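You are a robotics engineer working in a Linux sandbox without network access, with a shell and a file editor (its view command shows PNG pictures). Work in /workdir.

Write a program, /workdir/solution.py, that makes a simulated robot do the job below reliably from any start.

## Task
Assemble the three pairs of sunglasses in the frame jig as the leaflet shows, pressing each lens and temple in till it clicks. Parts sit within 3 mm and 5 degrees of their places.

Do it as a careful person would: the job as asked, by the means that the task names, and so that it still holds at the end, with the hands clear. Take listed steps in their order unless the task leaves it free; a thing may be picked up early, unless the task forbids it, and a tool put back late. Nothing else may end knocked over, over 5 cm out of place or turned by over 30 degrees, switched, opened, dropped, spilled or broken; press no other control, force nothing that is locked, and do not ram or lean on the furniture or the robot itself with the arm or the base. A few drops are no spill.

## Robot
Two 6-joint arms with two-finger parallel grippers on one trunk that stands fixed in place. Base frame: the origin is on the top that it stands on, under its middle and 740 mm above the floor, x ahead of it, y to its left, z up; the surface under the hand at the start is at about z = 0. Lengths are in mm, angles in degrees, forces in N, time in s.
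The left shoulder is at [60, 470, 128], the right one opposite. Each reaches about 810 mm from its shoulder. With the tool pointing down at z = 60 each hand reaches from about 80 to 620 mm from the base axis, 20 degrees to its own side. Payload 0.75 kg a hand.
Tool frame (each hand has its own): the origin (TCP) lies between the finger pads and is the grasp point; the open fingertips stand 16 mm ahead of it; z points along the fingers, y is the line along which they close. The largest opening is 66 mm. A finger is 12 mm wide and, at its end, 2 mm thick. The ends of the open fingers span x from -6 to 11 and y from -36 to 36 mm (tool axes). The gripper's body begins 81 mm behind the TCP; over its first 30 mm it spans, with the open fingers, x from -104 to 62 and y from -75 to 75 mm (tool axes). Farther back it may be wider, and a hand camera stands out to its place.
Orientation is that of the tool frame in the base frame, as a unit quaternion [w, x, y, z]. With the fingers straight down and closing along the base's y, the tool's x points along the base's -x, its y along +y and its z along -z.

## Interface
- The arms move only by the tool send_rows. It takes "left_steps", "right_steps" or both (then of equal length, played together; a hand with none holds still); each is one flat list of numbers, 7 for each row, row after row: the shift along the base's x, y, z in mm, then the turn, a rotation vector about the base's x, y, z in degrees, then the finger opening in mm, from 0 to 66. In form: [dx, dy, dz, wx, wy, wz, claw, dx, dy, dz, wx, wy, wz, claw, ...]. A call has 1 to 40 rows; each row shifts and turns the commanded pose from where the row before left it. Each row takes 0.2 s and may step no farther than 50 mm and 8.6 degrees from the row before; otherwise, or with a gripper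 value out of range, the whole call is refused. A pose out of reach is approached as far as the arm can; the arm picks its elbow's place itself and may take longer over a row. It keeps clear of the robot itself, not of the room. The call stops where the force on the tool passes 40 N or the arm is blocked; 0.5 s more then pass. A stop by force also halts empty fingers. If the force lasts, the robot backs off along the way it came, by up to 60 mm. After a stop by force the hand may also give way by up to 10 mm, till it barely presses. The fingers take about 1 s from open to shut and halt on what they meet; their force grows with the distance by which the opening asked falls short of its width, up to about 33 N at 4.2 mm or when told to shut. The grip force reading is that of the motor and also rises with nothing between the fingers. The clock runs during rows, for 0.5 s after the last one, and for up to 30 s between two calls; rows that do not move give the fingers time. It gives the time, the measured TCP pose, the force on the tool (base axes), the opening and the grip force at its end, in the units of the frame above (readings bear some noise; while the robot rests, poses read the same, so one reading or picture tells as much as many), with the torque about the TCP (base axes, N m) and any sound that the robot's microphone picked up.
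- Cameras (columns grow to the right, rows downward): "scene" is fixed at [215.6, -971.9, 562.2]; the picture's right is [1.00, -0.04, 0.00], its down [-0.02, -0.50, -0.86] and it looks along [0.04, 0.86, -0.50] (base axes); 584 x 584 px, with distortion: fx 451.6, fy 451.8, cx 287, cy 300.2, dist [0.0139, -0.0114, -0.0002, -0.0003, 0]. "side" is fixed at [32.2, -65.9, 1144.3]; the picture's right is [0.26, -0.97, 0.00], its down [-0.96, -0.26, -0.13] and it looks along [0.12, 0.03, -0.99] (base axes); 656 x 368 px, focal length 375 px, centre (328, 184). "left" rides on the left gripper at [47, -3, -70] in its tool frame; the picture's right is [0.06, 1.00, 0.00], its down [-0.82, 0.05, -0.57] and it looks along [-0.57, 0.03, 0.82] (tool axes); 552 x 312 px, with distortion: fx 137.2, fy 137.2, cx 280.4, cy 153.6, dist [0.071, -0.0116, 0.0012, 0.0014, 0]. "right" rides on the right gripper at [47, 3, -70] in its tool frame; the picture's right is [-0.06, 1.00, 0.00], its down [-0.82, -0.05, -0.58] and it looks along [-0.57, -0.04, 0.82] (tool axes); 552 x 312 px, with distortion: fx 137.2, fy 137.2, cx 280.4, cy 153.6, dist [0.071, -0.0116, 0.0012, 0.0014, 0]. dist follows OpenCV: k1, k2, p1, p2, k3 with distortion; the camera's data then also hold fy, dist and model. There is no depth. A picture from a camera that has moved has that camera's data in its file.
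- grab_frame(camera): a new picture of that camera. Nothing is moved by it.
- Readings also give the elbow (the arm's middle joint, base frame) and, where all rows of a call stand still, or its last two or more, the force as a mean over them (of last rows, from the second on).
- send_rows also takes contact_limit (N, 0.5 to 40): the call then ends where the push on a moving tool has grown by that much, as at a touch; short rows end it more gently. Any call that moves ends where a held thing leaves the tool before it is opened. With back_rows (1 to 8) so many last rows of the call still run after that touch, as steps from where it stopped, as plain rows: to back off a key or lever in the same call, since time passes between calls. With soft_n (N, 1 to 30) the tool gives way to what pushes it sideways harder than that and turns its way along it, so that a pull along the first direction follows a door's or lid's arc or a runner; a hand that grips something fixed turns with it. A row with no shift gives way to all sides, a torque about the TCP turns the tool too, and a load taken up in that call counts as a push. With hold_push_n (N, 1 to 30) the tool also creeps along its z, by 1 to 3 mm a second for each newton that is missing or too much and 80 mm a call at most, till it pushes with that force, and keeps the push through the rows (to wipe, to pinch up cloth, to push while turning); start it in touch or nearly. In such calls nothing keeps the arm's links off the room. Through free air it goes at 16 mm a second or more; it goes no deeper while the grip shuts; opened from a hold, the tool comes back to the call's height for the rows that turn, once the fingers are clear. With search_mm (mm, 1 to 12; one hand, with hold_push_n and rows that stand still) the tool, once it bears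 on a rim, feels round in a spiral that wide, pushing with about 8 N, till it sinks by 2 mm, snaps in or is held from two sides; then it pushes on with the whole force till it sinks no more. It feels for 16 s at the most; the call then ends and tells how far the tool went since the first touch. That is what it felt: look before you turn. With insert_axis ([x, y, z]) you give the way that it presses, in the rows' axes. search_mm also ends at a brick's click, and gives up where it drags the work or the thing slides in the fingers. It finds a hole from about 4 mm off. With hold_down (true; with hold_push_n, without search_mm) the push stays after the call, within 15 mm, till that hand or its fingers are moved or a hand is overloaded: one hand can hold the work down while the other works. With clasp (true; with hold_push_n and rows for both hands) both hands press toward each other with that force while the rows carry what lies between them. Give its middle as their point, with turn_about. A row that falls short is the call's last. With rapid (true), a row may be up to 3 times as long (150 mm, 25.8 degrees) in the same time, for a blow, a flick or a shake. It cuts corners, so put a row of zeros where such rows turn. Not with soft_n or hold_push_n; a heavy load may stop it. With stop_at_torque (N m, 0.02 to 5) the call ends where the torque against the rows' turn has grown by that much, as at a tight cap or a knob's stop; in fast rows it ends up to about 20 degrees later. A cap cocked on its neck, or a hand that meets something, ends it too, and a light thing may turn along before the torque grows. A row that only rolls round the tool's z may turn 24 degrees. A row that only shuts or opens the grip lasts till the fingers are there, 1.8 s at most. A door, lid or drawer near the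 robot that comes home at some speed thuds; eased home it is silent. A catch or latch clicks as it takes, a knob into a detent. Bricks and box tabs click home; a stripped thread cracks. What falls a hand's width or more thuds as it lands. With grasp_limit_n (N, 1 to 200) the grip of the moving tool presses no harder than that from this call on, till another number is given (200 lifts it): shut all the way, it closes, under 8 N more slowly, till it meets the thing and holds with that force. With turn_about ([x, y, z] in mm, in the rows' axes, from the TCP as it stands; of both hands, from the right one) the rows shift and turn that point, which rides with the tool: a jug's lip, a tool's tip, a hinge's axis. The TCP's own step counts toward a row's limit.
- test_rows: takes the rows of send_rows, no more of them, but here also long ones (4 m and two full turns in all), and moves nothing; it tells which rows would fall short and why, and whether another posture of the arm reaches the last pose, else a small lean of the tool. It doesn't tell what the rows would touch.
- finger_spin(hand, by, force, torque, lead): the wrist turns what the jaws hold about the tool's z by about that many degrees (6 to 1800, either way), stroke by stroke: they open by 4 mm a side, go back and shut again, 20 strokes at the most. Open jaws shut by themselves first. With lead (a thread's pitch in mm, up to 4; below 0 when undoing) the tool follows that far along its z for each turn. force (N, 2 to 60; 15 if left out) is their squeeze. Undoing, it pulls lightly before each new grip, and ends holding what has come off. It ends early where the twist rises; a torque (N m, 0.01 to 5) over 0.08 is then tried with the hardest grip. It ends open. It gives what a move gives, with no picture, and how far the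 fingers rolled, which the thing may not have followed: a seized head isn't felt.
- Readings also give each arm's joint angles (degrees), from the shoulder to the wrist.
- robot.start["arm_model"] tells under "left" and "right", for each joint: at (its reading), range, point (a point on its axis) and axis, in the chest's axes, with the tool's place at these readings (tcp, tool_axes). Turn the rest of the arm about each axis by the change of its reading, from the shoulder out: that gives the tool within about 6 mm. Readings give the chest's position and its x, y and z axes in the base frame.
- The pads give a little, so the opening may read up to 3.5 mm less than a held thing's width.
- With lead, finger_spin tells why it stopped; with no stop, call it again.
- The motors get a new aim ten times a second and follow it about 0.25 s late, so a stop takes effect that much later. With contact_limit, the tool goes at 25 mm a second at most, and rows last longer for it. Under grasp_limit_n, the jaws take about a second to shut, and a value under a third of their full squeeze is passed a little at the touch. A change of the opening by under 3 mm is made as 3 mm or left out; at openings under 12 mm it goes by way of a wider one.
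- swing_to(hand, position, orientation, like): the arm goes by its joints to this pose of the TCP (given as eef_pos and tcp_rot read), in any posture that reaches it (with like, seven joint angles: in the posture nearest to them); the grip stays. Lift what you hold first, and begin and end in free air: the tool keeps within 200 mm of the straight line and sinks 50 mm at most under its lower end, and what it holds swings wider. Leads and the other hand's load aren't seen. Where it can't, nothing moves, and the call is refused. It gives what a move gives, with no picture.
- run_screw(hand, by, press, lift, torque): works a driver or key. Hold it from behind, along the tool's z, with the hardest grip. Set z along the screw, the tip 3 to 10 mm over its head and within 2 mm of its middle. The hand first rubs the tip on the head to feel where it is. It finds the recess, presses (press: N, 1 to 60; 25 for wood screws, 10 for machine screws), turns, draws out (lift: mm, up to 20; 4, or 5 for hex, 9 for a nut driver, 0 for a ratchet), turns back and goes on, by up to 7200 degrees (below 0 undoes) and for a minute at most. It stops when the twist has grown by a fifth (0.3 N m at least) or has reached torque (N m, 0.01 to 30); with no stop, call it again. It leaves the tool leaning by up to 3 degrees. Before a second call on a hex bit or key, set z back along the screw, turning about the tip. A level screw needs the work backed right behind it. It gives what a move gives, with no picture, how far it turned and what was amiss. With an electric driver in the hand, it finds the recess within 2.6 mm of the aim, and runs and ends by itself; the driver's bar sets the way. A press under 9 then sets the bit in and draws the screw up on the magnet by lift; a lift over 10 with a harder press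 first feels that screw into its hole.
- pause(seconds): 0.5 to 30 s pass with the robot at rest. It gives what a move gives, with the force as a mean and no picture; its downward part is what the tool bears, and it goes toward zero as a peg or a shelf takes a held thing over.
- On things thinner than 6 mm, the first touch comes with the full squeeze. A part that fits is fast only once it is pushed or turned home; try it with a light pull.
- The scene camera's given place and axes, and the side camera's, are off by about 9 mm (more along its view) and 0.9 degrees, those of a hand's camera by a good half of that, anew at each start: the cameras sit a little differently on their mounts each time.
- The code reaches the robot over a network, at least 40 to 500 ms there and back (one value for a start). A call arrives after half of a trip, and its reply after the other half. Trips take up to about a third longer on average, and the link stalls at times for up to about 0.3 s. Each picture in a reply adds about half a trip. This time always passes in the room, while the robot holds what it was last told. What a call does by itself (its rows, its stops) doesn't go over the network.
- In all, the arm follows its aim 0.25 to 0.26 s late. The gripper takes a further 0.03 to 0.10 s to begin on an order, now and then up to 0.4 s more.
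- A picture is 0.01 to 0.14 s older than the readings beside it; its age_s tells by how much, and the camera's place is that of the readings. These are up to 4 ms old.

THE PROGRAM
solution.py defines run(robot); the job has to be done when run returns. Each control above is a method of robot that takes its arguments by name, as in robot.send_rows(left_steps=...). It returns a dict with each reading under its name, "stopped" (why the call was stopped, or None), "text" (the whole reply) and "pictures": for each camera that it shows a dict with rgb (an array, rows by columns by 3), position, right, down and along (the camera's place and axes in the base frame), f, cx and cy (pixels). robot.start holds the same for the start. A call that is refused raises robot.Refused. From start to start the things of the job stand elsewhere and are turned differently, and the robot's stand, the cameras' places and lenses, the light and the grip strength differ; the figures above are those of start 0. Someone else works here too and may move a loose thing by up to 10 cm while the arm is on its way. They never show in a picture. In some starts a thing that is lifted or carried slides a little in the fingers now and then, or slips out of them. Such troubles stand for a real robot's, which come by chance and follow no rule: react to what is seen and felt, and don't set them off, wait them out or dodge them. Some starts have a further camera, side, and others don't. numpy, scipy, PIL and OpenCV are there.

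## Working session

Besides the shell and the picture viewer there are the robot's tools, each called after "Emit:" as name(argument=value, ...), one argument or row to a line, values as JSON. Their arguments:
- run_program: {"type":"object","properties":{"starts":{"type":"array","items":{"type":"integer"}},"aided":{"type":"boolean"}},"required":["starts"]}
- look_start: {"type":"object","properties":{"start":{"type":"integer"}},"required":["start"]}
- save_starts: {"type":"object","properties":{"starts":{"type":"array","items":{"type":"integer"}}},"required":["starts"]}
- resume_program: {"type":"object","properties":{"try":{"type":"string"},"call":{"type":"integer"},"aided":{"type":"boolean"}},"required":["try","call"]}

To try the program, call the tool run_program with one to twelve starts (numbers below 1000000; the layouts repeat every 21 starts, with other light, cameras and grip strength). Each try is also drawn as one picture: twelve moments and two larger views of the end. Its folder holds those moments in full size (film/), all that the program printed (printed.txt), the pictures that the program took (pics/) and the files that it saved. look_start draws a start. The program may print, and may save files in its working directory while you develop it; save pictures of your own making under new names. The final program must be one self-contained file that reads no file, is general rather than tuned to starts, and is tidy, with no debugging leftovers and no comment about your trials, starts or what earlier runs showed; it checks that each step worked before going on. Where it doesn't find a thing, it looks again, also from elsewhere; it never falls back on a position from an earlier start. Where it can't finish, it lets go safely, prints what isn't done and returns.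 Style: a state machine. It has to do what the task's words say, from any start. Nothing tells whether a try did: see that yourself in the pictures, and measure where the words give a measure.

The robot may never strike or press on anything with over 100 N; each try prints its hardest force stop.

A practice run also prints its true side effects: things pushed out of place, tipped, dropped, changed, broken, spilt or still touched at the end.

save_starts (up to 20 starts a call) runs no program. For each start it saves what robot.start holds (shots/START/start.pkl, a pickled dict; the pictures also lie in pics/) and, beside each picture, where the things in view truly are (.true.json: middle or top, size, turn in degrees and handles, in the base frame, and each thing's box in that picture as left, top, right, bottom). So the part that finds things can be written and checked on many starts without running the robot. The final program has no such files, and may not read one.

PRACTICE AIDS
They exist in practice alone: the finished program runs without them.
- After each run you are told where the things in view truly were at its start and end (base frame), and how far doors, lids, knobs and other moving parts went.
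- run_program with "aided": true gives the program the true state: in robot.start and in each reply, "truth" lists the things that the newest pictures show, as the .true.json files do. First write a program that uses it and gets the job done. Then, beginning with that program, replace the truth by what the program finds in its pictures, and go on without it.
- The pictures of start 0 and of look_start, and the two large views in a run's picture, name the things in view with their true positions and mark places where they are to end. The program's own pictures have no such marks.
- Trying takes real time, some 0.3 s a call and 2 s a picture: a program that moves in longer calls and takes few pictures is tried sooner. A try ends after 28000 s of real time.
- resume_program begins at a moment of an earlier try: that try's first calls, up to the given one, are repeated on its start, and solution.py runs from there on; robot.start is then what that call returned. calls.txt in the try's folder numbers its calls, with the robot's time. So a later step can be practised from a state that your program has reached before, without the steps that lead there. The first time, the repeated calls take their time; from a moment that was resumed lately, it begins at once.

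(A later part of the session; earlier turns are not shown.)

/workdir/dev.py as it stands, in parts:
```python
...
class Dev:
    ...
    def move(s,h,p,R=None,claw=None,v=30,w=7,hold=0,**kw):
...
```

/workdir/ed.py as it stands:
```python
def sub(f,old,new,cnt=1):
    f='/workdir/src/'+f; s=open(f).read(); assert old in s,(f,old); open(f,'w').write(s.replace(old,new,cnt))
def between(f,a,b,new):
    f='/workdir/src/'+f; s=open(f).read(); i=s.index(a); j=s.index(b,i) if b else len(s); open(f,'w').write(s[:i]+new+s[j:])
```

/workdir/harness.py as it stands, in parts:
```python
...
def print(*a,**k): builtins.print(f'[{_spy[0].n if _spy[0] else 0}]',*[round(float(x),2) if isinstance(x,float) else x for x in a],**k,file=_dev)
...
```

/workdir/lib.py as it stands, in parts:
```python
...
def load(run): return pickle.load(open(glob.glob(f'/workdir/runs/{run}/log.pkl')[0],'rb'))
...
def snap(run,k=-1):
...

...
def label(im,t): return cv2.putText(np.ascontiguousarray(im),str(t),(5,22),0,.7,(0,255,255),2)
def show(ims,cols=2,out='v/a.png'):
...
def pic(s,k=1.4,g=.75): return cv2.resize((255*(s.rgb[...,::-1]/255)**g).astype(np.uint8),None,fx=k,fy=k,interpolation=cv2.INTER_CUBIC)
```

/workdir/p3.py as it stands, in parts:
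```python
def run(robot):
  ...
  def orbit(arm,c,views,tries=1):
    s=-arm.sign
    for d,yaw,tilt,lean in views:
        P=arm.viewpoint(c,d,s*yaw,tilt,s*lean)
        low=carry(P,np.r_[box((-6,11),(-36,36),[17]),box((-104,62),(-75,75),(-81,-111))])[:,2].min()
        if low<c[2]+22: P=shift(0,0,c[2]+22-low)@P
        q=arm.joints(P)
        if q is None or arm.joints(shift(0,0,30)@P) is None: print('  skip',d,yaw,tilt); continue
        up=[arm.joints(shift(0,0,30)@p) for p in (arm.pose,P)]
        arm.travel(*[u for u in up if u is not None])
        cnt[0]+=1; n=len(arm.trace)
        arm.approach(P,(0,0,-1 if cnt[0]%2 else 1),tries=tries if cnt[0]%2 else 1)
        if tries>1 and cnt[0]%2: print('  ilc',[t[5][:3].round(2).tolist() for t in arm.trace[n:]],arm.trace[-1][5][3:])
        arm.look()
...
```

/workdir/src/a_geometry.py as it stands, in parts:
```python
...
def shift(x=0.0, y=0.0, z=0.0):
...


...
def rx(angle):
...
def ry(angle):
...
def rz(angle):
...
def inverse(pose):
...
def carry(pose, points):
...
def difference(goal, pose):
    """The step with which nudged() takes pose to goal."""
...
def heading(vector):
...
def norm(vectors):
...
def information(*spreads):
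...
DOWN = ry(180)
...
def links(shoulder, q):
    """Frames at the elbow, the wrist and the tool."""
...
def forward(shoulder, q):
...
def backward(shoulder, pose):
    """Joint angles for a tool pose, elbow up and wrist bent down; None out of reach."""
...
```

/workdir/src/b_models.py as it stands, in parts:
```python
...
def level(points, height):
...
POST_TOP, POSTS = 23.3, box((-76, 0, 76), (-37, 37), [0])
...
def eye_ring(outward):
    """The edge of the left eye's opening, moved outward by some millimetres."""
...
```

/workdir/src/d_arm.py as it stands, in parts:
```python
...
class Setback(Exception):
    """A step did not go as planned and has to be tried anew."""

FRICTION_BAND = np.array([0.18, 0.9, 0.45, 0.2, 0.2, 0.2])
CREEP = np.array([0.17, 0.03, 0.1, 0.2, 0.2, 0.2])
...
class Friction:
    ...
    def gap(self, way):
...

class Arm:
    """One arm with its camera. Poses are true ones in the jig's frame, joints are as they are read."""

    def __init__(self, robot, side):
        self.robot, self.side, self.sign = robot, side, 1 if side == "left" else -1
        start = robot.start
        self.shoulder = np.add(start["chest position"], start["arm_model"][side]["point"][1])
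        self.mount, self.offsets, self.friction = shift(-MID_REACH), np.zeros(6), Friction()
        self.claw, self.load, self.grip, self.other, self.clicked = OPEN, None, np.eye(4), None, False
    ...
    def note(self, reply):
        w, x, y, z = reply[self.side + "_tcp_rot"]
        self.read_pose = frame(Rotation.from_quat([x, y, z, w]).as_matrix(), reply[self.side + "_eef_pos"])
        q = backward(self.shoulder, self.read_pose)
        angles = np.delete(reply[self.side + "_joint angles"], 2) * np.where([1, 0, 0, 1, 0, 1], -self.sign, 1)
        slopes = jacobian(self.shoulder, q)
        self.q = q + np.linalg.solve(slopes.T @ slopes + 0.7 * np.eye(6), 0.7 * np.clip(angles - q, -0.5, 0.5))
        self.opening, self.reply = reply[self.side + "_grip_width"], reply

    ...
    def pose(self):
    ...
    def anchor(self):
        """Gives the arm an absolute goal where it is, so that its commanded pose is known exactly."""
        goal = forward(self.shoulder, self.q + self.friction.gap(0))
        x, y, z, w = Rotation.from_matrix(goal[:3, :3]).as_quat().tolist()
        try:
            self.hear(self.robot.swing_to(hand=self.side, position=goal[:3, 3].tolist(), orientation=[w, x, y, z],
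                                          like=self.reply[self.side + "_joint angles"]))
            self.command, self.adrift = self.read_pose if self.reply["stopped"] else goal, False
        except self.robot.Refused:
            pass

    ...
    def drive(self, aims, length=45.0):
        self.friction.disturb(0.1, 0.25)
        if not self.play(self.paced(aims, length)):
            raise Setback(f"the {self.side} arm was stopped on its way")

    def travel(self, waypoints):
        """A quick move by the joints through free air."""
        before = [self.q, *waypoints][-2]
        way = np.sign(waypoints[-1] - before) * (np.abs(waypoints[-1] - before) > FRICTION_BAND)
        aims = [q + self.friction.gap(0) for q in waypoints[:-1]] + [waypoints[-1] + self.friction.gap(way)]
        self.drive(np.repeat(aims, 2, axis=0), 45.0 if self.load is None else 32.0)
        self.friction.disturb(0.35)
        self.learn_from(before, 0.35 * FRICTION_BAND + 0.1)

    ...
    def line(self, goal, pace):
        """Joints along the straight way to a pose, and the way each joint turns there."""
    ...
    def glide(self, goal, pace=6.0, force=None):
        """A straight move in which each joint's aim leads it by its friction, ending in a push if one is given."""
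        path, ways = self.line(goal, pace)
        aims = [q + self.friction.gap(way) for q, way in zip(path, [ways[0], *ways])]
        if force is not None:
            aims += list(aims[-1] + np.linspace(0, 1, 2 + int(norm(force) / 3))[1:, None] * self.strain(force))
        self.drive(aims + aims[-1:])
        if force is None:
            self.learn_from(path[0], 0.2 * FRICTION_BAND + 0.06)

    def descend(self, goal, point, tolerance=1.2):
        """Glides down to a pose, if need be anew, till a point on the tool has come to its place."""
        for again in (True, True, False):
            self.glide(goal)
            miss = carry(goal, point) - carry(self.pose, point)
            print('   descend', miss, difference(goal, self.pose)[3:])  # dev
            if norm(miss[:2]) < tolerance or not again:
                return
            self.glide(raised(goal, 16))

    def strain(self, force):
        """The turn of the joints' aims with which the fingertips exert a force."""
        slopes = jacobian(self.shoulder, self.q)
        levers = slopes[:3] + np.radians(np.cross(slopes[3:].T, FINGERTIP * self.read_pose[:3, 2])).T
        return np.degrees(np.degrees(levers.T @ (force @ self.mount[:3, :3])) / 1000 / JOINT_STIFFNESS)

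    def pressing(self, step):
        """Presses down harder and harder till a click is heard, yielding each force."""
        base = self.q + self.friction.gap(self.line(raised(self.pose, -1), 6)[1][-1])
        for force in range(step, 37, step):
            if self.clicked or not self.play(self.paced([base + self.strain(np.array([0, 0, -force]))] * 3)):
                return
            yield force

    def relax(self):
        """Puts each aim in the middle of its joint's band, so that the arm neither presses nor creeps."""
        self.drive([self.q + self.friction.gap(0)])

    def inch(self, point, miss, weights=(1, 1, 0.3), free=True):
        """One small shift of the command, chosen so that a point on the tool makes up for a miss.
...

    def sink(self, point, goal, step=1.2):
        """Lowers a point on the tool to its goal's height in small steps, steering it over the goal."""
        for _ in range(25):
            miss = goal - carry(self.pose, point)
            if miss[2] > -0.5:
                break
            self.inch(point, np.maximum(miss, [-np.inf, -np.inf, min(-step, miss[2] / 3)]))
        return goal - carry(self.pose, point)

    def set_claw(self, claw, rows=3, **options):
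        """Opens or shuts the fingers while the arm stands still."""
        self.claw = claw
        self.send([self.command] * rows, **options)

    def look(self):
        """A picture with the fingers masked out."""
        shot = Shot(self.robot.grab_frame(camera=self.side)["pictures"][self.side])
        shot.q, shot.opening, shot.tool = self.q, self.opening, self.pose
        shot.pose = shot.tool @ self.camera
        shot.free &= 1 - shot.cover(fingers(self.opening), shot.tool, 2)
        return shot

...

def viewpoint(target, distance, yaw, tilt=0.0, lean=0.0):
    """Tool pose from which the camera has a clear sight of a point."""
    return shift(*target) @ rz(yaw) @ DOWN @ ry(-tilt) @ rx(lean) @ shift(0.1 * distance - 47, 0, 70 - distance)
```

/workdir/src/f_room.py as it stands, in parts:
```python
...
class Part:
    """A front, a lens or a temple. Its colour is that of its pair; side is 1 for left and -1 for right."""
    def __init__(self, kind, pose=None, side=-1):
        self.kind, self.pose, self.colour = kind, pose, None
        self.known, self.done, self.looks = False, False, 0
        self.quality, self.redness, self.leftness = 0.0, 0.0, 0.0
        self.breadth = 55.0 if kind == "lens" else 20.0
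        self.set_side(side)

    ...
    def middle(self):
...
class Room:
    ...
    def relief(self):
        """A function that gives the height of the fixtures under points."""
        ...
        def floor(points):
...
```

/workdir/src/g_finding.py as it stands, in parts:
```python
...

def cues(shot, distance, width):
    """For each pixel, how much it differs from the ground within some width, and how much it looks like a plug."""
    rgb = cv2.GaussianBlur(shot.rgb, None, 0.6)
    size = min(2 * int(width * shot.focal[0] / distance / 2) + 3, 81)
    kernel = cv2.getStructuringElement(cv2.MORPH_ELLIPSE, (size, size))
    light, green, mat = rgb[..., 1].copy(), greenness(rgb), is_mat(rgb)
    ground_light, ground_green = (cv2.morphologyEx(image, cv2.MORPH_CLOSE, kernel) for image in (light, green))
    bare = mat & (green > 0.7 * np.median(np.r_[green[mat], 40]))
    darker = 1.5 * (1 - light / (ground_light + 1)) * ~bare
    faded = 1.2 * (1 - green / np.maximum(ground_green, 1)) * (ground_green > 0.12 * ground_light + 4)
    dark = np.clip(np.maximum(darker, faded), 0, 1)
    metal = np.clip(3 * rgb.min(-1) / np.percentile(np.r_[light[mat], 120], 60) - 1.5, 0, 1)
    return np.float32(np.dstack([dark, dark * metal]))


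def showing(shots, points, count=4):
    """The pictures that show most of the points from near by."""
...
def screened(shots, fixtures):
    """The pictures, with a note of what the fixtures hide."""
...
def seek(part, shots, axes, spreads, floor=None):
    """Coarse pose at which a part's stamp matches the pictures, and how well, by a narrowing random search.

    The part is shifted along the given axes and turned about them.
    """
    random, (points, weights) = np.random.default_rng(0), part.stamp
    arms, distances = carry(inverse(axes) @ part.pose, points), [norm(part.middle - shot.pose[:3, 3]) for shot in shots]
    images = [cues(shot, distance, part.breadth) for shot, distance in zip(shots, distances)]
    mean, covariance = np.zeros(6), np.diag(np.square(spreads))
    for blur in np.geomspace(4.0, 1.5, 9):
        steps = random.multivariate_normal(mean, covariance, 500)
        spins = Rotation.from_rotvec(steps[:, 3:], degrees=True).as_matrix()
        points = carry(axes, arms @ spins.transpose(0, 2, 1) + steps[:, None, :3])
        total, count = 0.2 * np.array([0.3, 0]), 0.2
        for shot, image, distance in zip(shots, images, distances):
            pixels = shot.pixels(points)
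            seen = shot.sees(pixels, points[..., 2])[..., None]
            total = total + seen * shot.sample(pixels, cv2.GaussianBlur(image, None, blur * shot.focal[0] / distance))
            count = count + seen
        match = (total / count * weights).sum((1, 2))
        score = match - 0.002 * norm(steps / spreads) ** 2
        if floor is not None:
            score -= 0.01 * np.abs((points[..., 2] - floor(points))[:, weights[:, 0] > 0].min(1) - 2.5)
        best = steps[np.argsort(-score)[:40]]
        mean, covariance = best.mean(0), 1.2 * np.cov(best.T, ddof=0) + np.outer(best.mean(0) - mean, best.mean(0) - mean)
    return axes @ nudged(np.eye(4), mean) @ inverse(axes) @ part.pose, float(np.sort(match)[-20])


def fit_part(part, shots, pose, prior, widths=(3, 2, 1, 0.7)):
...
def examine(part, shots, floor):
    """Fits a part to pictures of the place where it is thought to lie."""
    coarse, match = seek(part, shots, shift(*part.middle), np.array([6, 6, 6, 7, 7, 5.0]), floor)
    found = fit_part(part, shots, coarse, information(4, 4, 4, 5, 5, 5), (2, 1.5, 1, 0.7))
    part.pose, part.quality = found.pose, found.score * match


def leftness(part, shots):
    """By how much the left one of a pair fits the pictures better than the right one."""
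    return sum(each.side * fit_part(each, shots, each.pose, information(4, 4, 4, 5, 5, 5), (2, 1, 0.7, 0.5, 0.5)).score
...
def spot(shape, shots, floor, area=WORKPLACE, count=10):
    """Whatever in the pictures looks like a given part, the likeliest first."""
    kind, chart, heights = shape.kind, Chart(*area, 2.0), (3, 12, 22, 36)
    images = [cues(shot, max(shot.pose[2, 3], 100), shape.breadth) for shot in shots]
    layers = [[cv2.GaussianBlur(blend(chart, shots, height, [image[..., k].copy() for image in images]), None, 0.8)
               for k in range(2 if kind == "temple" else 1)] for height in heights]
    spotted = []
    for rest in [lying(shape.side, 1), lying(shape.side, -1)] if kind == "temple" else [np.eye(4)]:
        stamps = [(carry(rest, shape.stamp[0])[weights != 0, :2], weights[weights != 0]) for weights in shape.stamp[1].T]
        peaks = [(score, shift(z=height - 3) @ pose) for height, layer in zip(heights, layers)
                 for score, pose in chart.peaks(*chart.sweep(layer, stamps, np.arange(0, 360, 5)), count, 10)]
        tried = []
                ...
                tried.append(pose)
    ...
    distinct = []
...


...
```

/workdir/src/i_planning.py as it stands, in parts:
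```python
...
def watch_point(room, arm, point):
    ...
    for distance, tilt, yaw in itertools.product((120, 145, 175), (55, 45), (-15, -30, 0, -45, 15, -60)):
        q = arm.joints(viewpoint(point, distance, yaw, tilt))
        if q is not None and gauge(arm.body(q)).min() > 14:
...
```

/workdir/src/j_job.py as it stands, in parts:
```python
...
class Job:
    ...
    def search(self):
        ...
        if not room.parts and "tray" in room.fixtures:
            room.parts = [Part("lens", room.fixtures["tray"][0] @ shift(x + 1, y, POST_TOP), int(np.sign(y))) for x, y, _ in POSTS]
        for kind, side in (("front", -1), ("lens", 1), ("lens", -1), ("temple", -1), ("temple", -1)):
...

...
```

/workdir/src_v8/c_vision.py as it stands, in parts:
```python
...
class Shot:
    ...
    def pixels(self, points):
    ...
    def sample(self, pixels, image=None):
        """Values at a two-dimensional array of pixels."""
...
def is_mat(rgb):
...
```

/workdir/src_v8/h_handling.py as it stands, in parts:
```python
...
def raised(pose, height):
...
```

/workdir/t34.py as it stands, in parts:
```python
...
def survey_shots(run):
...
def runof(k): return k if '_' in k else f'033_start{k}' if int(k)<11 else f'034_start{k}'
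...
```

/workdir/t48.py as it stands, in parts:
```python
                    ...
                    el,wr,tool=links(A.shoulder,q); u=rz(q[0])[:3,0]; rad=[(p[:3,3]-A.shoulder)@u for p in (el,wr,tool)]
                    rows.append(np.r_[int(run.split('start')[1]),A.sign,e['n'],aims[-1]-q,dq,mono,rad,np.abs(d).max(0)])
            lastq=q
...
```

View /workdir/v/a.png

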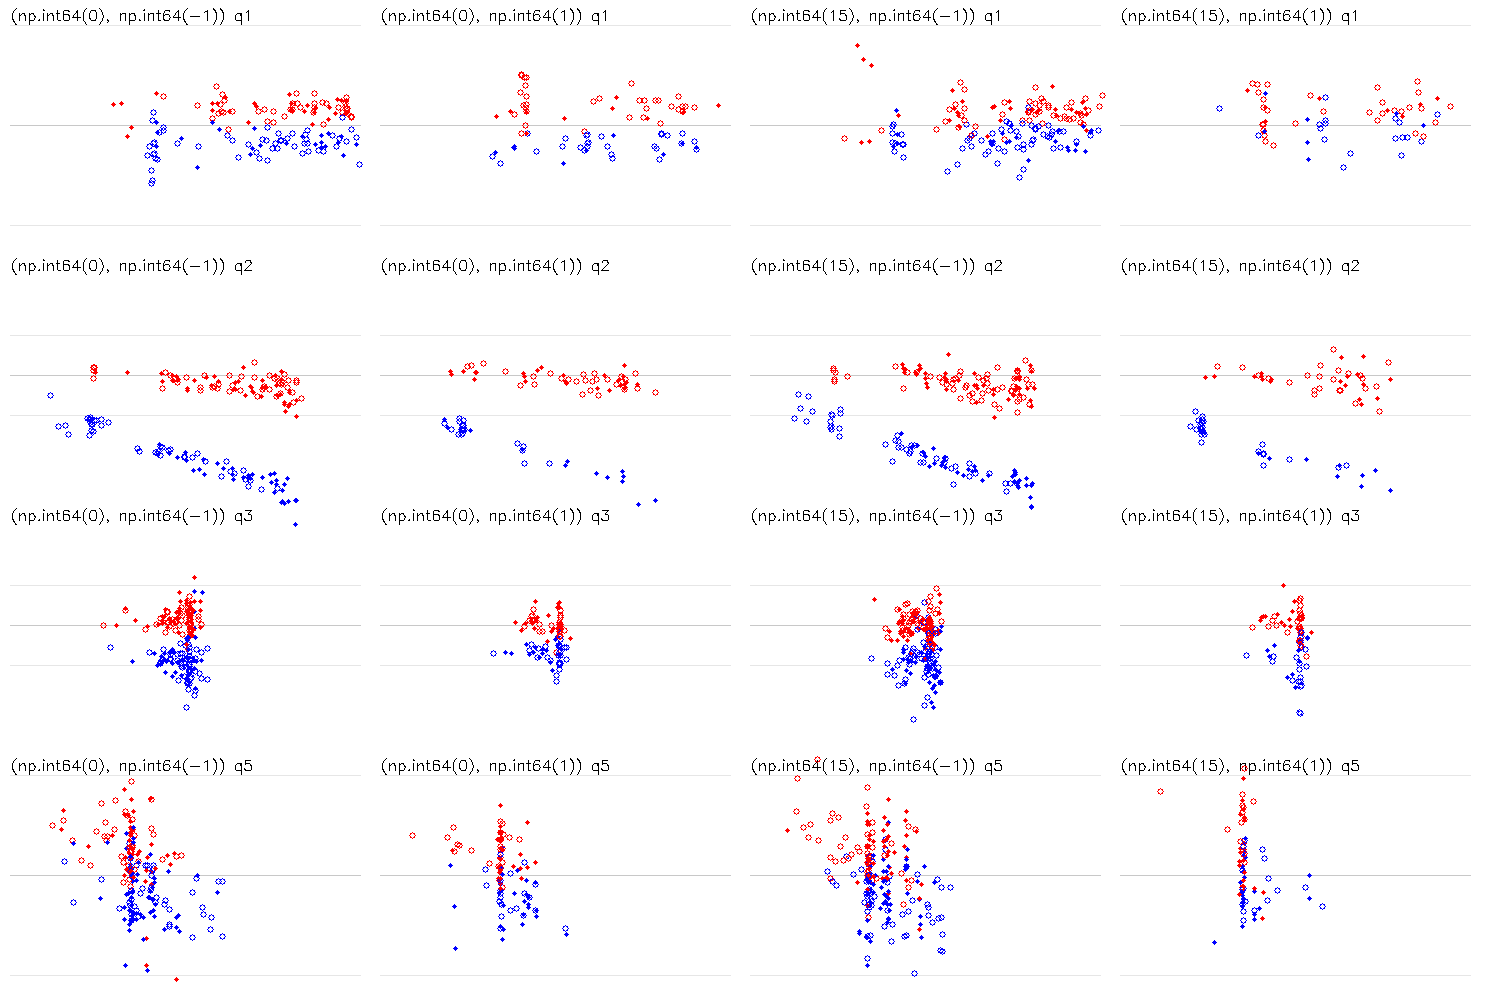

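```bash
cd /workdir && sed -i 's/rows.append(np.r_\[int(run.split/rows.append(np.r_[int(run.split/; s/,mono,rad,np.abs(d).max(0)\])/,mono,rad,np.abs(d).max(0),q,(np.cross(tool[:3,2],[0,0,-1])@wr[:3,0]),tool[:3,0]@u,np.cross(tool[:3,2],[0,0,-1])@unit(wr[:3,3]-el[:3,3]), np.cross(tool[:3,2],[0,0,-1])@(el@ry(q[2]-90)@rx(q[3]))[:3,1],np.cross(tool[:3,0],[0,0,-1])@tool[:3,2]])/' t48.py && python t48.py $(cd runs; ls -d 033* 034* 035* | grep -v -E "start(1|4|18)$") && cat > t49.py <<'E'
import numpy as np
np.set_printoptions(precision=3,suppress=True,linewidth=200)
R=np.load('/tmp/fr.npy'); gap,dq,mono,rad,q,ex=R[:,3:9],R[:,9:15],R[:,15:21],R[:,21:24],R[:,30:36],R[:,36:]
def rfit(X,y):
    w=np.ones(len(y))
    for _ in range(10):
        c=np.linalg.lstsq(X*w[:,None],y*w,rcond=None)[0]; r=y-X@c; s=1.48*np.median(np.abs(r)); w=1/np.sqrt(1+(r/s/2)**2)
    return c,s,r
F={0:[rad[:,1]/500],1:[rad[:,0]/300,(rad[:,1]-rad[:,0])/300,(rad[:,2]-rad[:,1])/200],2:[(rad[:,1]-rad[:,0])/300,(rad[:,2]-rad[:,1])/200],3:[ex[:,2]],4:[ex[:,3]],5:[ex[:,4]]}
for j in range(6):
    ok=(mono[:,j]>0)&(np.abs(dq[:,j])>.6); w=np.sign(dq[ok,j]); f=np.c_[np.ones(ok.sum()),np.array(F[j]).T[ok]]
    c,s,r=rfit(np.c_[f,(f if j<3 else np.abs(f))*w[:,None]],gap[ok,j]); print(j+1,ok.sum(),'lead',c[:f.shape[1]],'band',c[f.shape[1]:],'res',round(s,3),'const',round(rfit(np.c_[f[:,:1],w],gap[ok,j])[1],3))
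    key=R[ok,0]*2+(R[ok,1]>0); per=[]
    for k in np.unique(key):
        m=key==k
        if m.sum()>12: per.append(rfit(np.c_[np.ones(m.sum()),w[m]],r[m])[0])
    print('    per arm sd lead, band',np.std(per,0), 'small moves res',1.48*np.median(np.abs(r[np.abs(dq[ok,j])<5])).round(3),'bias',np.median((r*w)[np.abs(dq[ok,j])<5]).round(3))
E
python t49.py
```

```text
Traceback (most recent call last):
  File "/workdir/t48.py", line 6, in <module>
    for A in job.room.arms:
             ^^^^^^^^
AttributeError: 'Room' object has no attribute 'room'
python3.13: can't open file '/workdir/t49.py': [Errno 2] No such file or directory
```

```bash
cd /workdir && sed -i 's/for A in job.room.arms:/for A in getattr(job,"room",job).arms:/' t48.py && python t48.py $(cd runs; ls -d 033* 034* 035* | grep -v -E "start(1|4|18)$") ; cat > t49.py <<'E'
import numpy as np
np.set_printoptions(precision=3,suppress=True,linewidth=200)
R=np.load('/tmp/fr.npy'); gap,dq,mono,rad,q,ex=R[:,3:9],R[:,9:15],R[:,15:21],R[:,21:24],R[:,30:36],R[:,36:]
def rfit(X,y):
    w=np.ones(len(y))
    for _ in range(10):
        c=np.linalg.lstsq(X*w[:,None],y*w,rcond=None)[0]; r=y-X@c; s=1.48*np.median(np.abs(r)); w=1/np.sqrt(1+(r/s/2)**2)
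    return c,s,r
F={0:[rad[:,1]/500],1:[rad[:,0]/300,(rad[:,1]-rad[:,0])/300,(rad[:,2]-rad[:,1])/200],2:[(rad[:,1]-rad[:,0])/300,(rad[:,2]-rad[:,1])/200],3:[ex[:,2]],4:[ex[:,3]],5:[ex[:,4]]}
for j in range(6):
    ok=(mono[:,j]>0)&(np.abs(dq[:,j])>.6); w=np.sign(dq[ok,j]); f=np.c_[np.ones(ok.sum()),np.array(F[j]).T[ok]]
    c,s,r=rfit(np.c_[f,(f if j<3 else np.abs(f))*w[:,None]],gap[ok,j]); print(j+1,ok.sum(),'lead',c[:f.shape[1]],'band',c[f.shape[1]:],'res',round(s,3),'const',round(rfit(np.c_[f[:,:1],w],gap[ok,j])[1],3))
    key=R[ok,0]*2+(R[ok,1]>0); per=[]
    for k in np.unique(key):
        m=key==k
        if m.sum()>12: per.append(rfit(np.c_[np.ones(m.sum()),w[m]],r[m])[0])
    print('    per arm sd lead, band',np.std(per,0), 'small moves res',1.48*np.median(np.abs(r[np.abs(dq[ok,j])<5])).round(3),'bias',np.median((r*w)[np.abs(dq[ok,j])<5]).round(3))
E
python t49.py
```

```text
(2003, 41)
1 1531 lead [ 0.018 -0.013] band [ 0.188 -0.043] res 0.126 const 0.127
    per arm sd lead, band [0.042 0.035] small moves res 0.11692 bias -0.004
2 1450 lead [-0.051 -0.965 -0.705 -0.171] band [0.484 0.504 0.345 0.068] res 0.2 const 0.42
    per arm sd lead, band [0.075 0.075] small moves res 0.185 bias 0.003
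3 1634 lead [-0.051 -0.365 -0.014] band [0.328 0.113 0.043] res 0.282 const 0.289
    per arm sd lead, band [0.087 0.092] small moves res 0.30191999999999997 bias 0.002
4 1286 lead [-0.001 -0.438] band [0.13  0.119] res 0.166 const 0.224
    per arm sd lead, band [0.042 0.044] small moves res 0.16872 bias -0.045
5 1592 lead [ 0.021 -0.232] band [ 0.213 -0.007] res 0.245 const 0.257
    per arm sd lead, band [0.064 0.042] small moves res 0.26639999999999997 bias -0.02
6 1590 lead [-0.004  0.005] band [ 0.182 -0.018] res 0.237 const 0.238
    per arm sd lead, band [0.059 0.062] small moves res 0.23828 bias -0.084
```

```bash
cd /workdir && cp -r src src_v9 && cat > /tmp/e1.py <<'E'
import sys; sys.path.insert(0,'/workdir')
from ed import *
f='d_arm.py'
between(f,'FRICTION_BAND = np','class Arm:','''FRICTION_BAND = np.array([0.18, 0.6, 0.4, 0.2, 0.2, 0.2])
IDLE_BAND, LOAD_FRICTION = np.array([0.16, 0.46, 0.33, 0.14, 0.21, 0.17]), np.array([0, 0.5, 0.3, 0.3, 0, 0])
CREEP = np.array([0.17, 0.03, 0.1, 0.2, 0.2, 0.2])
JOINT_STIFFNESS = np.array([43.0, 265.0, 227.0, 78.0, 37.0, 10.4])
WEIGHT_SHARES, SAG = np.array([0.27, 0.465, 0.265]), np.array([0, 0.19, 0.11, 0.47, 0.25, 0])
STEP_NOISE = np.array([0.04, 0.06, 0.06, 0.15, 0.07, 0.15])
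OPEN, EMPTY, MID_REACH = 66.0, 1.5, 350.0


def sagging(q):
    """How far the arm's own weight turns each joint."""
    heights = [WEIGHT_SHARES @ np.array(links(np.zeros(3), q + step))[:, 2, 3] for step in np.r_[[np.zeros(6)], 0.01 * np.eye(6)]]
    return SAG * (heights[0] - heights[1:]) / 0.01


class Friction:
    """Running estimate of how the joints follow their aims.

    A joint only creeps until its aim lies beyond a lead plus or minus a band; both grow with the weight
    that it bears. Whenever the tool is told to turn, it also takes up a small unknown twist, which stays
    as long as it is only shifted.
    """

    def __init__(self):
        self.state, self.sag = np.r_[np.zeros(6), IDLE_BAND, 0, 0, 0], np.zeros(6)
        self.spread = np.diag(np.r_[0.25 * FRICTION_BAND, 0.25 * FRICTION_BAND, 0, 0, 0] ** 2)

    def band(self, sag):
        return self.state[6:12] + LOAD_FRICTION * np.abs(sag)

    def aim(self, q, way=0):
        """The aims that bring the joints to rest at q, each turning its way."""
        sag = sagging(q)
        return q + self.state[:6] - sag + way * self.band(sag)

    def disturb(self, drift, twist=0.0):
        if twist:
            self.state[12:] = self.spread[12:] = self.spread[:, 12:] = 0
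        self.spread += np.diag(np.r_[drift * FRICTION_BAND * [0.3, 1, 1, 1, 1, 0.3], 0.3 * drift * FRICTION_BAND, [twist] * 3] ** 2)

    def pull(self, gaps, twisting):
        return gaps + twisting @ self.state[12:] - self.state[:6] + self.sag

    def response(self, gaps, twisting):
        """How far the joints will move; twisting tells how a twist of the tool changes their aims."""
        pull, band = self.pull(gaps, twisting), self.band(self.sag)
        return pull - (1 - CREEP) * np.clip(pull, -band, band)

    def slack(self, gaps, twisting):
        """How far the aims could grow before the joints move."""
        return np.maximum(self.band(self.sag) - self.pull(gaps, twisting), 0)

    def learn(self, gaps, twisting, moved, noise):
        pull, band = self.pull(gaps, twisting), self.band(self.sag)
        way = np.where(np.abs(moved) > CREEP * band + 1.5 * noise, np.sign(moved), np.sign(pull) * (np.abs(pull) > band))
        share = np.where(way == 0, CREEP, 1)
        rows = np.c_[-np.diag(share), -np.diag(way * (1 - CREEP)), share[:, None] * twisting]
        gain = self.spread @ rows.T @ np.linalg.inv(rows @ self.spread @ rows.T + np.diag(noise**2))
        self.state += gain @ (moved - share * pull + way * (1 - CREEP) * band)
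        self.state[6:12] = np.clip(self.state[6:12], 0.3 * IDLE_BAND, 3 * IDLE_BAND)
        self.spread -= gain @ rows @ self.spread


''')
sub(f,'self.opening, self.reply = reply[self.side + "_grip_width"], reply','self.opening, self.reply, self.friction.sag = reply[self.side + "_grip_width"], reply, sagging(self.q)')
sub(f,'forward(self.shoulder, self.q + self.friction.gap(0))','forward(self.shoulder, self.friction.aim(self.q))')
sub(f,'self.friction.disturb(0.1, 0.25)','self.friction.disturb(0.06, 0.25)')
sub(f,'aims = [q + self.friction.gap(0) for q in waypoints[:-1]] + [waypoints[-1] + self.friction.gap(way)]','aims = [self.friction.aim(q) for q in waypoints[:-1]] + [self.friction.aim(waypoints[-1], way)]')
sub(f,'self.friction.disturb(0.35)','self.friction.disturb(0.15)')
sub(f,'aims = [q + self.friction.gap(way) for q, way in zip(path, [ways[0], *ways])]','aims = list(map(self.friction.aim, path, [ways[0], *ways]))')
sub(f,'base = self.q + self.friction.gap(self.line(raised(self.pose, -1), 6)[1][-1])','base = self.friction.aim(self.q, self.line(raised(self.pose, -1), 6)[1][-1])')
sub(f,'range(step, 37, step)','range(step, 33, step)')
sub(f,'self.drive([self.q + self.friction.gap(0)])','self.drive([self.friction.aim(self.q)])')
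between(f,'    def descend(','    def strain(','''    def descend(self, goal, point, tolerance=1.5):
        """Glides down to a pose, if need be anew, till a point on the tool is near its place and the shoulder leads."""
        for again in (True, True, True, False):
            shoulder = self.q[1]
            self.glide(goal)
            miss = carry(goal, point) - carry(self.pose, point)
            print('   descend', miss, difference(goal, self.pose)[3:], self.q[1] - shoulder)  # dev
            if not again or (norm(miss * [1, 1, 0.35]) < tolerance and self.q[1] > shoulder + 0.08):
                return
            self.glide(raised(goal, 16))

''')
between(f,'    def sink(','    def set_claw(','''    def sink(self, point, goal, step=1.2):
        """Lowers a point on the tool to its goal's height in small steps, steering it over the goal; gives the miss."""
        for _ in range(25):
            miss = goal - carry(self.pose, point)
            if miss[2] > -0.5 or norm(miss[:2]) > 3:
                break
            self.inch(point, np.maximum(miss, [-np.inf, -np.inf, min(-step, miss[2] / 3)]))
        return goal - carry(self.pose, point)

    def lower(self, goal, point, height, tolerance):
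        """Brings a point on the tool down to its place at a pose, from some height on in small steps."""
        for _ in range(4):
            self.descend(raised(goal, height), point)
            miss = self.sink(point, carry(goal, point))
            print('   sunk', miss)  # dev
            if norm(miss[:2]) < tolerance:
                return
            self.glide(raised(goal, height + 16))
        raise Setback(f"the {self.side} arm cannot be steered finely enough")

''')
between(f,'\n\ndef viewpoint(',None,'''
    def viewpoint(self, target, distance, yaw, tilt=0.0, lean=0.0):
        """Tool pose from which the camera has a clear sight of a point."""
        return shift(*target) @ rz(yaw) @ DOWN @ ry(-tilt) @ rx(lean) @ shift(*[0.06 * distance, 0, -distance] - self.camera[:3, 3])
''')
import re
for g in ('e_calibration.py','h_handling.py','i_planning.py'):
    p='/workdir/src/'+g; s=open(p).read(); open(p,'w').write(s.replace('viewpoint(','arm.viewpoint('))
E
python /tmp/e1.py; grep -n "viewpoint\|friction.gap" src/* | cut -c1-160; python - <<'E'
from lib import *
for r in ((300,-200,60),(500,200,40),(200,-420,250)):
    q=backward(np.array([60,-300.,128]),shift(*r)@DOWN@ry(-30)); print(q,sagging(q))
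for k in (0,15): print(snap(f'035_start{k}',0).room.arms[1].camera[:3,3],snap(f'035_start{k}',0).room.arms[0].camera[:3,3])
print([snap(f'034_start{k}',0).arms[1].camera[:3,3].round().tolist() for k in (11,12,13,14,16,17)])
E
```

```text
src/d_arm.py:296:    def viewpoint(self, target, distance, yaw, tilt=0.0, lean=0.0):
src/e_calibration.py:55:        q = arm.joints(arm.viewpoint((x, y, 0), 330, -arm.sign * yaw, 12))
src/e_calibration.py:75:        q = first_reached(arm, [arm.viewpoint(np.subtract(target, (0.6 * nearer, nearer, 0)) * (1, mirror, 1), distance,
src/h_handling.py:8:            q = first_reached(arm, [arm.viewpoint((x, y, 0), 280, -arm.sign * (90 - swing), tilt) for tilt in range(0, 50, 10)])
src/h_handling.py:21:        tool = arm.viewpoint(middle, distance * farther, along + yaw, tilt)
src/i_planning.py:192:        q = arm.joints(arm.viewpoint(point, distance, yaw, tilt))
[ 35.52 -21.64 152.37 -36.63  29.13  64.73] [0.   0.44 0.36 0.1  0.05 0.  ]Traceback (most recent call last):
  File "<stdin>", line 3, in <module>
  File "/workdir/src/d_arm.py", line 18, in sagging
    heights = [WEIGHT_SHARES @ np.array(links(np.zeros(3), q + step))[:, 2, 3] for step in np.r_[[np.zeros(6)], 0.01 * np.eye(6)]]
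                                                           ~~^~~~~~
TypeError: unsupported operand type(s) for +: 'NoneType' and 'float'
```

```bash
cd /workdir && python - <<'E'
from lib import *
for k in (0,15): print(snap(f'035_start{k}',0).room.arms[1].camera[:3,3],snap(f'035_start{k}',0).room.arms[0].camera[:3,3])
print([snap(f'034_start{k}',0).arms[1].camera[:3,3].round().tolist() for k in (11,12,13,14,16,17)])
R=np.load('/tmp/fr.npy'); gap,dq,mono,q=R[:,3:9],R[:,9:15],R[:,15:21],R[:,30:36]; F=Friction()
res=np.array([g-(F.aim(a,np.sign(d))-a) for g,a,d in zip(gap,q,dq)])
for j in range(6):
    ok=(mono[:,j]>0)&(np.abs(dq[:,j])>.6); print(j,np.median(res[ok,j]).round(2),np.median((res*np.sign(dq))[ok,j]).round(2),(1.48*np.median(np.abs(res[ok,j]))).round(2))
E
```

```text
[ 32.01   1.94 -57.2 ] [ 50.44   1.51 -71.3 ]
[ 50.24   3.63 -67.64] [ 39.85  -2.14 -56.31]
[[49.0, 0.0, -80.0], [47.0, 7.0, -69.0], [42.0, -6.0, -64.0], [46.0, 3.0, -75.0], [45.0, 4.0, -55.0], [57.0, 1.0, -78.0]]
0 0.01 -0.01 0.13
1 -0.02 0.01 0.21
2 0.0 -0.01 0.29
3 0.0 -0.02 0.17
4 0.02 0.0 0.25
5 0.0 0.01 0.24
```

```bash
cd /workdir && cat > /tmp/e2.py <<'E'
import sys; sys.path.insert(0,'/workdir')
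from ed import *
sub('d_arm.py','0.06 * distance','0.1 * distance')
f='g_finding.py'
sub(f,'''def cues(shot, distance, width):
    """For each pixel, how much it differs from the ground within some width, and how much it looks like a plug."""
    rgb = cv2.GaussianBlur(shot.rgb, None, 0.6)
    size = min(2 * int(width * shot.focal[0] / distance / 2) + 3, 81)
''','''def tinted(shot):
    """For each pixel, how much it has the colour of one of the lenses, judged against the mat's."""
    rgb = cv2.GaussianBlur(shot.rgb, None, 1.2)
    red, light, blue = np.moveaxis(np.log((rgb + 4) / (np.median(np.r_[rgb[is_mat(rgb)], [(50, 90, 60)]], axis=0) + 4)), -1, 0)
    red, blue = red - light, blue - light
    grey = np.hypot((red - 0.5) / 0.13, (blue - 0.34) / 0.09) + np.maximum(light + 0.2, 0) / 0.15
    orange = np.hypot((red - 1.1) / 0.22, (blue + 0.55) / 0.3)
    green = np.hypot((red - 1.66 * blue - 0.19) / 0.07, blue / 0.16) + np.maximum(light, 0) / 0.15
    return np.exp(-0.5 * np.min([grey, orange, green], axis=0) ** 2)


def cues(shot, distance, kind):
    """For each pixel, how much it looks like a part of some kind, and how much like a plug."""
    if kind == "lens":
        return np.float32(tinted(shot)[..., None] * [1, 0])
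    rgb = cv2.GaussianBlur(shot.rgb, None, 0.6)
    size = min(2 * int(10 * shot.focal[0] / distance) + 3, 81)
''')
sub(f,'cues(shot, distance, part.breadth)','cues(shot, distance, part.kind)')
sub(f,'cues(shot, max(shot.pose[2, 3], 100), shape.breadth)','cues(shot, max(shot.pose[2, 3], 100), kind)')
sub('f_room.py','''        self.breadth = 55.0 if kind == "lens" else 20.0
''','')
sub(f,'''    found = fit_part(part, shots, coarse, information(4, 4, 4, 5, 5, 5), (2, 1.5, 1, 0.7))
''','''    found = fit_part(part, shots, coarse, information(4, 4, 4, 5, 5, 5), (2, 1.5, 1, 0.7))
    if part.kind == "lens":
        flat = shift(*found.pose[:2, 3], floor(carry(found.pose, part.spine)).max()) @ rz(heading(found.pose[:3, 0]))
        flat = fit_part(part, shots, flat, information(4, 4, 0.5, 0.5, 0.5, 5))
        found = flat if flat.score > found.score - 0.06 else found
''')
sub('j_job.py','shift(x + 1, y, POST_TOP)','shift(x, y, POST_TOP)')
E
python /tmp/e2.py; cat > t50.py <<'E'
from t34 import *
ims=[]
for k in sys.argv[1:]:
    run=runof(k); room=snap(run,0); room=getattr(room,'room',room); S=screened(survey_shots(run),room.fixtures); tray=room.fixtures['tray'][0]; floor=room.relief(); t0=time.process_time()
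    out=[]
    for side in (1,-1):
        P=spot(Part('lens',None,side),S,floor)
        for p in P[:9]:
            c=carry(inverse(tray),p.pose[:3,3]); j=norm((POSTS-c)[:,:2]).argmin(); d=norm((POSTS-c)[j,:2])
            out.append(f"{p.quality:.2f}"+(('+' if np.sign(POSTS[j,1])==side else '~')+'ogG'[j//2]+f"({heading((inverse(tray)@p.pose)[:3,0]):.0f})" if d<5 else f"@{p.middle.round().astype(int).tolist()}"))
        print(k,side,' '.join(out),round(time.process_time()-t0)); out=[]
    s=showing(S,carry(tray,POSTS),1)[0]; ims+=[pic(s,1),cv2.cvtColor((255*tinted(s)).astype(np.uint8),cv2.COLOR_GRAY2BGR)]
show(ims,4,f'v/a.png')
E
python t50.py 0 2 3 5 12 15 | cut -c1-260
```

```text
0 1 0.79+g(0) 0.70~g(-1) 0.55~G(-1) 0.51+G(-1) 0.47~o(-2) 0.18@[-329, 369, 0] 0.17@[-220, 424, 1] 0.16@[-281, -402, 1] 0.14@[-210, -507, 1] 8
0 -1 0.79~g(1) 0.72+g(-0) 0.55+G(-1) 0.49~G(1) 0.48+o(-0) 0.18@[-331, 370, 0] 0.15@[-220, 426, 1] 0.15@[-331, -412, -1] 0.14@[-209, -509, 1] 16
2 1 0.70+g(-0) 0.60~g(-2) 0.45~G(-3) 0.42+G(0) 0.20@[-271, -404, 0] 0.20@[-217, 468, 13] 0.19@[-329, 370, -1] 0.15@[-211, -520, 15] 0.14@[-300, -408, 1] 8
2 -1 0.69~g(4) 0.63+g(0) 0.47+G(-1) 0.43~G(1) 0.22@[-271, -404, 0] 0.20@[-217, 469, 13] 0.18@[-325, -410, 0] 0.15@[-337, 370, 2] 0.14@[-339, -411, 2] 17
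3 1 0.63+g(0) 0.55~o(-2) 0.52+G(-3) 0.49~g(-2) 0.41~G(-4) 0.21@[-212, 462, 13] 0.18@[-339, 371, 1] 0.12@[-266, -404, 2] 0.11@[-318, 370, 1] 9
3 -1 0.61~g(2) 0.57+o(1) 0.52+g(0) 0.50~G(-1) 0.41+G(-1) 0.21@[-212, 463, 13] 0.19@[-338, 371, 1] 0.15@[-323, -404, 2] 0.12@[-267, -404, 2] 18
5 1 0.68+g(0) 0.65~g(-1) 0.49~o(-1) 0.48~G(-1) 0.45+G(-2) 0.20@[-270, -403, -2] 0.18@[-326, 370, 0] 0.18@[-220, 421, 1] 0.17@[-340, 372, 2] 8
5 -1 0.68~g(2) 0.67+g(1) 0.52+o(1) 0.49+G(-0) 0.44~G(1) 0.19@[-325, 368, 0] 0.16@[-327, -408, -1] 0.16@[-221, 422, 1] 0.16@[-257, -409, 1] 17
12 1 0.70+g(0) 0.61~g(-1) 0.59~G(0) 0.53+G(-0) 0.44~o(-1) 0.25@[-314, 453, 4] 0.22@[-268, 472, 1] 0.18@[-301, -303, -3] 0.17@[-216, -433, 1] 9
12 -1 0.70~g(2) 0.62+g(0) 0.61+G(-1) 0.54~G(2) 0.45+o(0) 0.24@[-317, 467, -1] 0.23@[-266, 472, 1] 0.23@[-314, 455, 3] 0.19@[-299, -303, -1] 18
15 1 0.70+g(0) 0.59~g(-1) 0.58+G(0) 0.47~G(2) 0.44~o(-0) 0.43+o(1) 0.22@[-338, 371, 0] 0.19@[-216, 466, 14] 0.18@[-327, 370, -1] 9
15 -1 0.69~g(2) 0.61+g(0) 0.57~G(0) 0.47+G(-0) 0.46+o(1) 0.43~o(5) 0.22@[-325, -404, 0] 0.21@[-336, 369, 0] 0.18@[-216, 465, 13] 18
```

View /workdir/v/a.png

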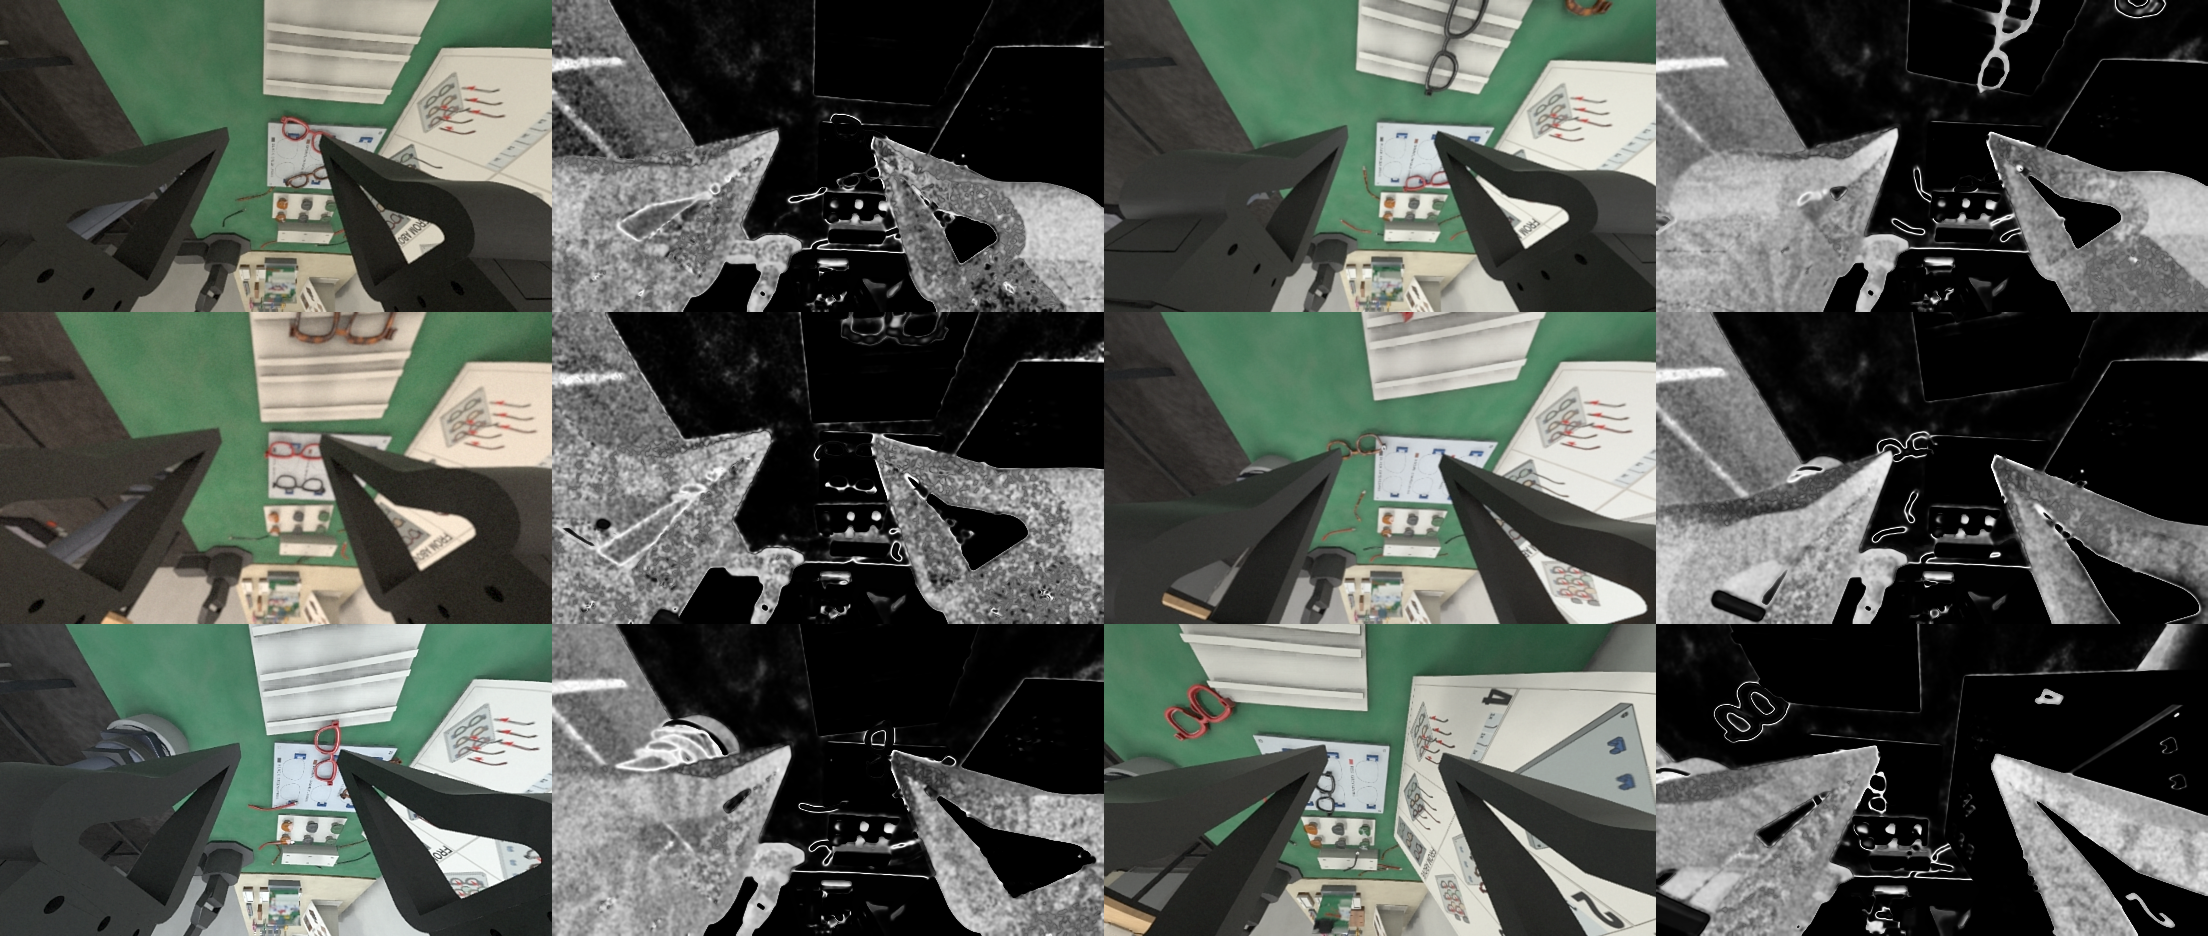

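```bash
cd /workdir && cat > t51.py <<'E'
from t34 import *
ims=[]
for k in sys.argv[1:]:
    run=runof(k); room=snap(run,0); room=getattr(room,'room',room); S=screened(survey_shots(run),room.fixtures); tray=room.fixtures['tray'][0]
    P=carry(tray,POSTS[:2]+[0,0,25])
    for s in showing(S,P,2):
        c=s.pixels(P).mean(0); a=cv2.getRectSubPix(pic(s,1,1),(110,80),tuple(c)); b=cv2.getRectSubPix(cv2.cvtColor((255*tinted(s)).astype(np.uint8),cv2.COLOR_GRAY2BGR),(110,80),tuple(c))
        ims.append(label(cv2.resize(np.c_['1',a,b],None,fx=3,fy=3),k)); m=np.median(s.rgb[is_mat(s.rgb)],0)
        for p in P: l=np.log((s.sample(s.pixels(p+level(eye_ring(-5),0))[None])[0]+4)/(m+4)); print(k,np.median(l[:,[0,2,1]]-l[:,1:2]*[1,1,0],0),end='  ')
    print()
show(ims,2)
E
python t51.py 0 2 3 12 7
```

```text
0 [ 1.11 -0.46 -0.38]  0 [ 1.13 -0.54 -0.38]  0 [ 1.11 -0.48 -0.25]  0 [ 1.   -0.39 -0.28]  
2 [ 1.1  -0.3  -0.33]  2 [ 1.12 -0.4  -0.35]  2 [ 1.06 -0.36 -0.27]  2 [ 0.98 -0.2  -0.28]  
3 [ 1.16 -0.53 -0.38]  3 [ 1.15 -0.54 -0.4 ]  3 [ 1.09 -0.38 -0.28]  3 [ 1.   -0.29 -0.24]  
12 [ 1.1  -0.36 -0.31]  12 [ 1.12 -0.45 -0.34]  12 [ 1.1  -0.38 -0.29]  12 [ 0.99 -0.33 -0.31]  
7 [ 1.2  -0.84 -0.45]  7 [ 1.13 -0.44 -0.4 ]  7 [ 1.14 -0.56 -0.31]  7 [ 1.08 -0.35 -0.38]  
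```

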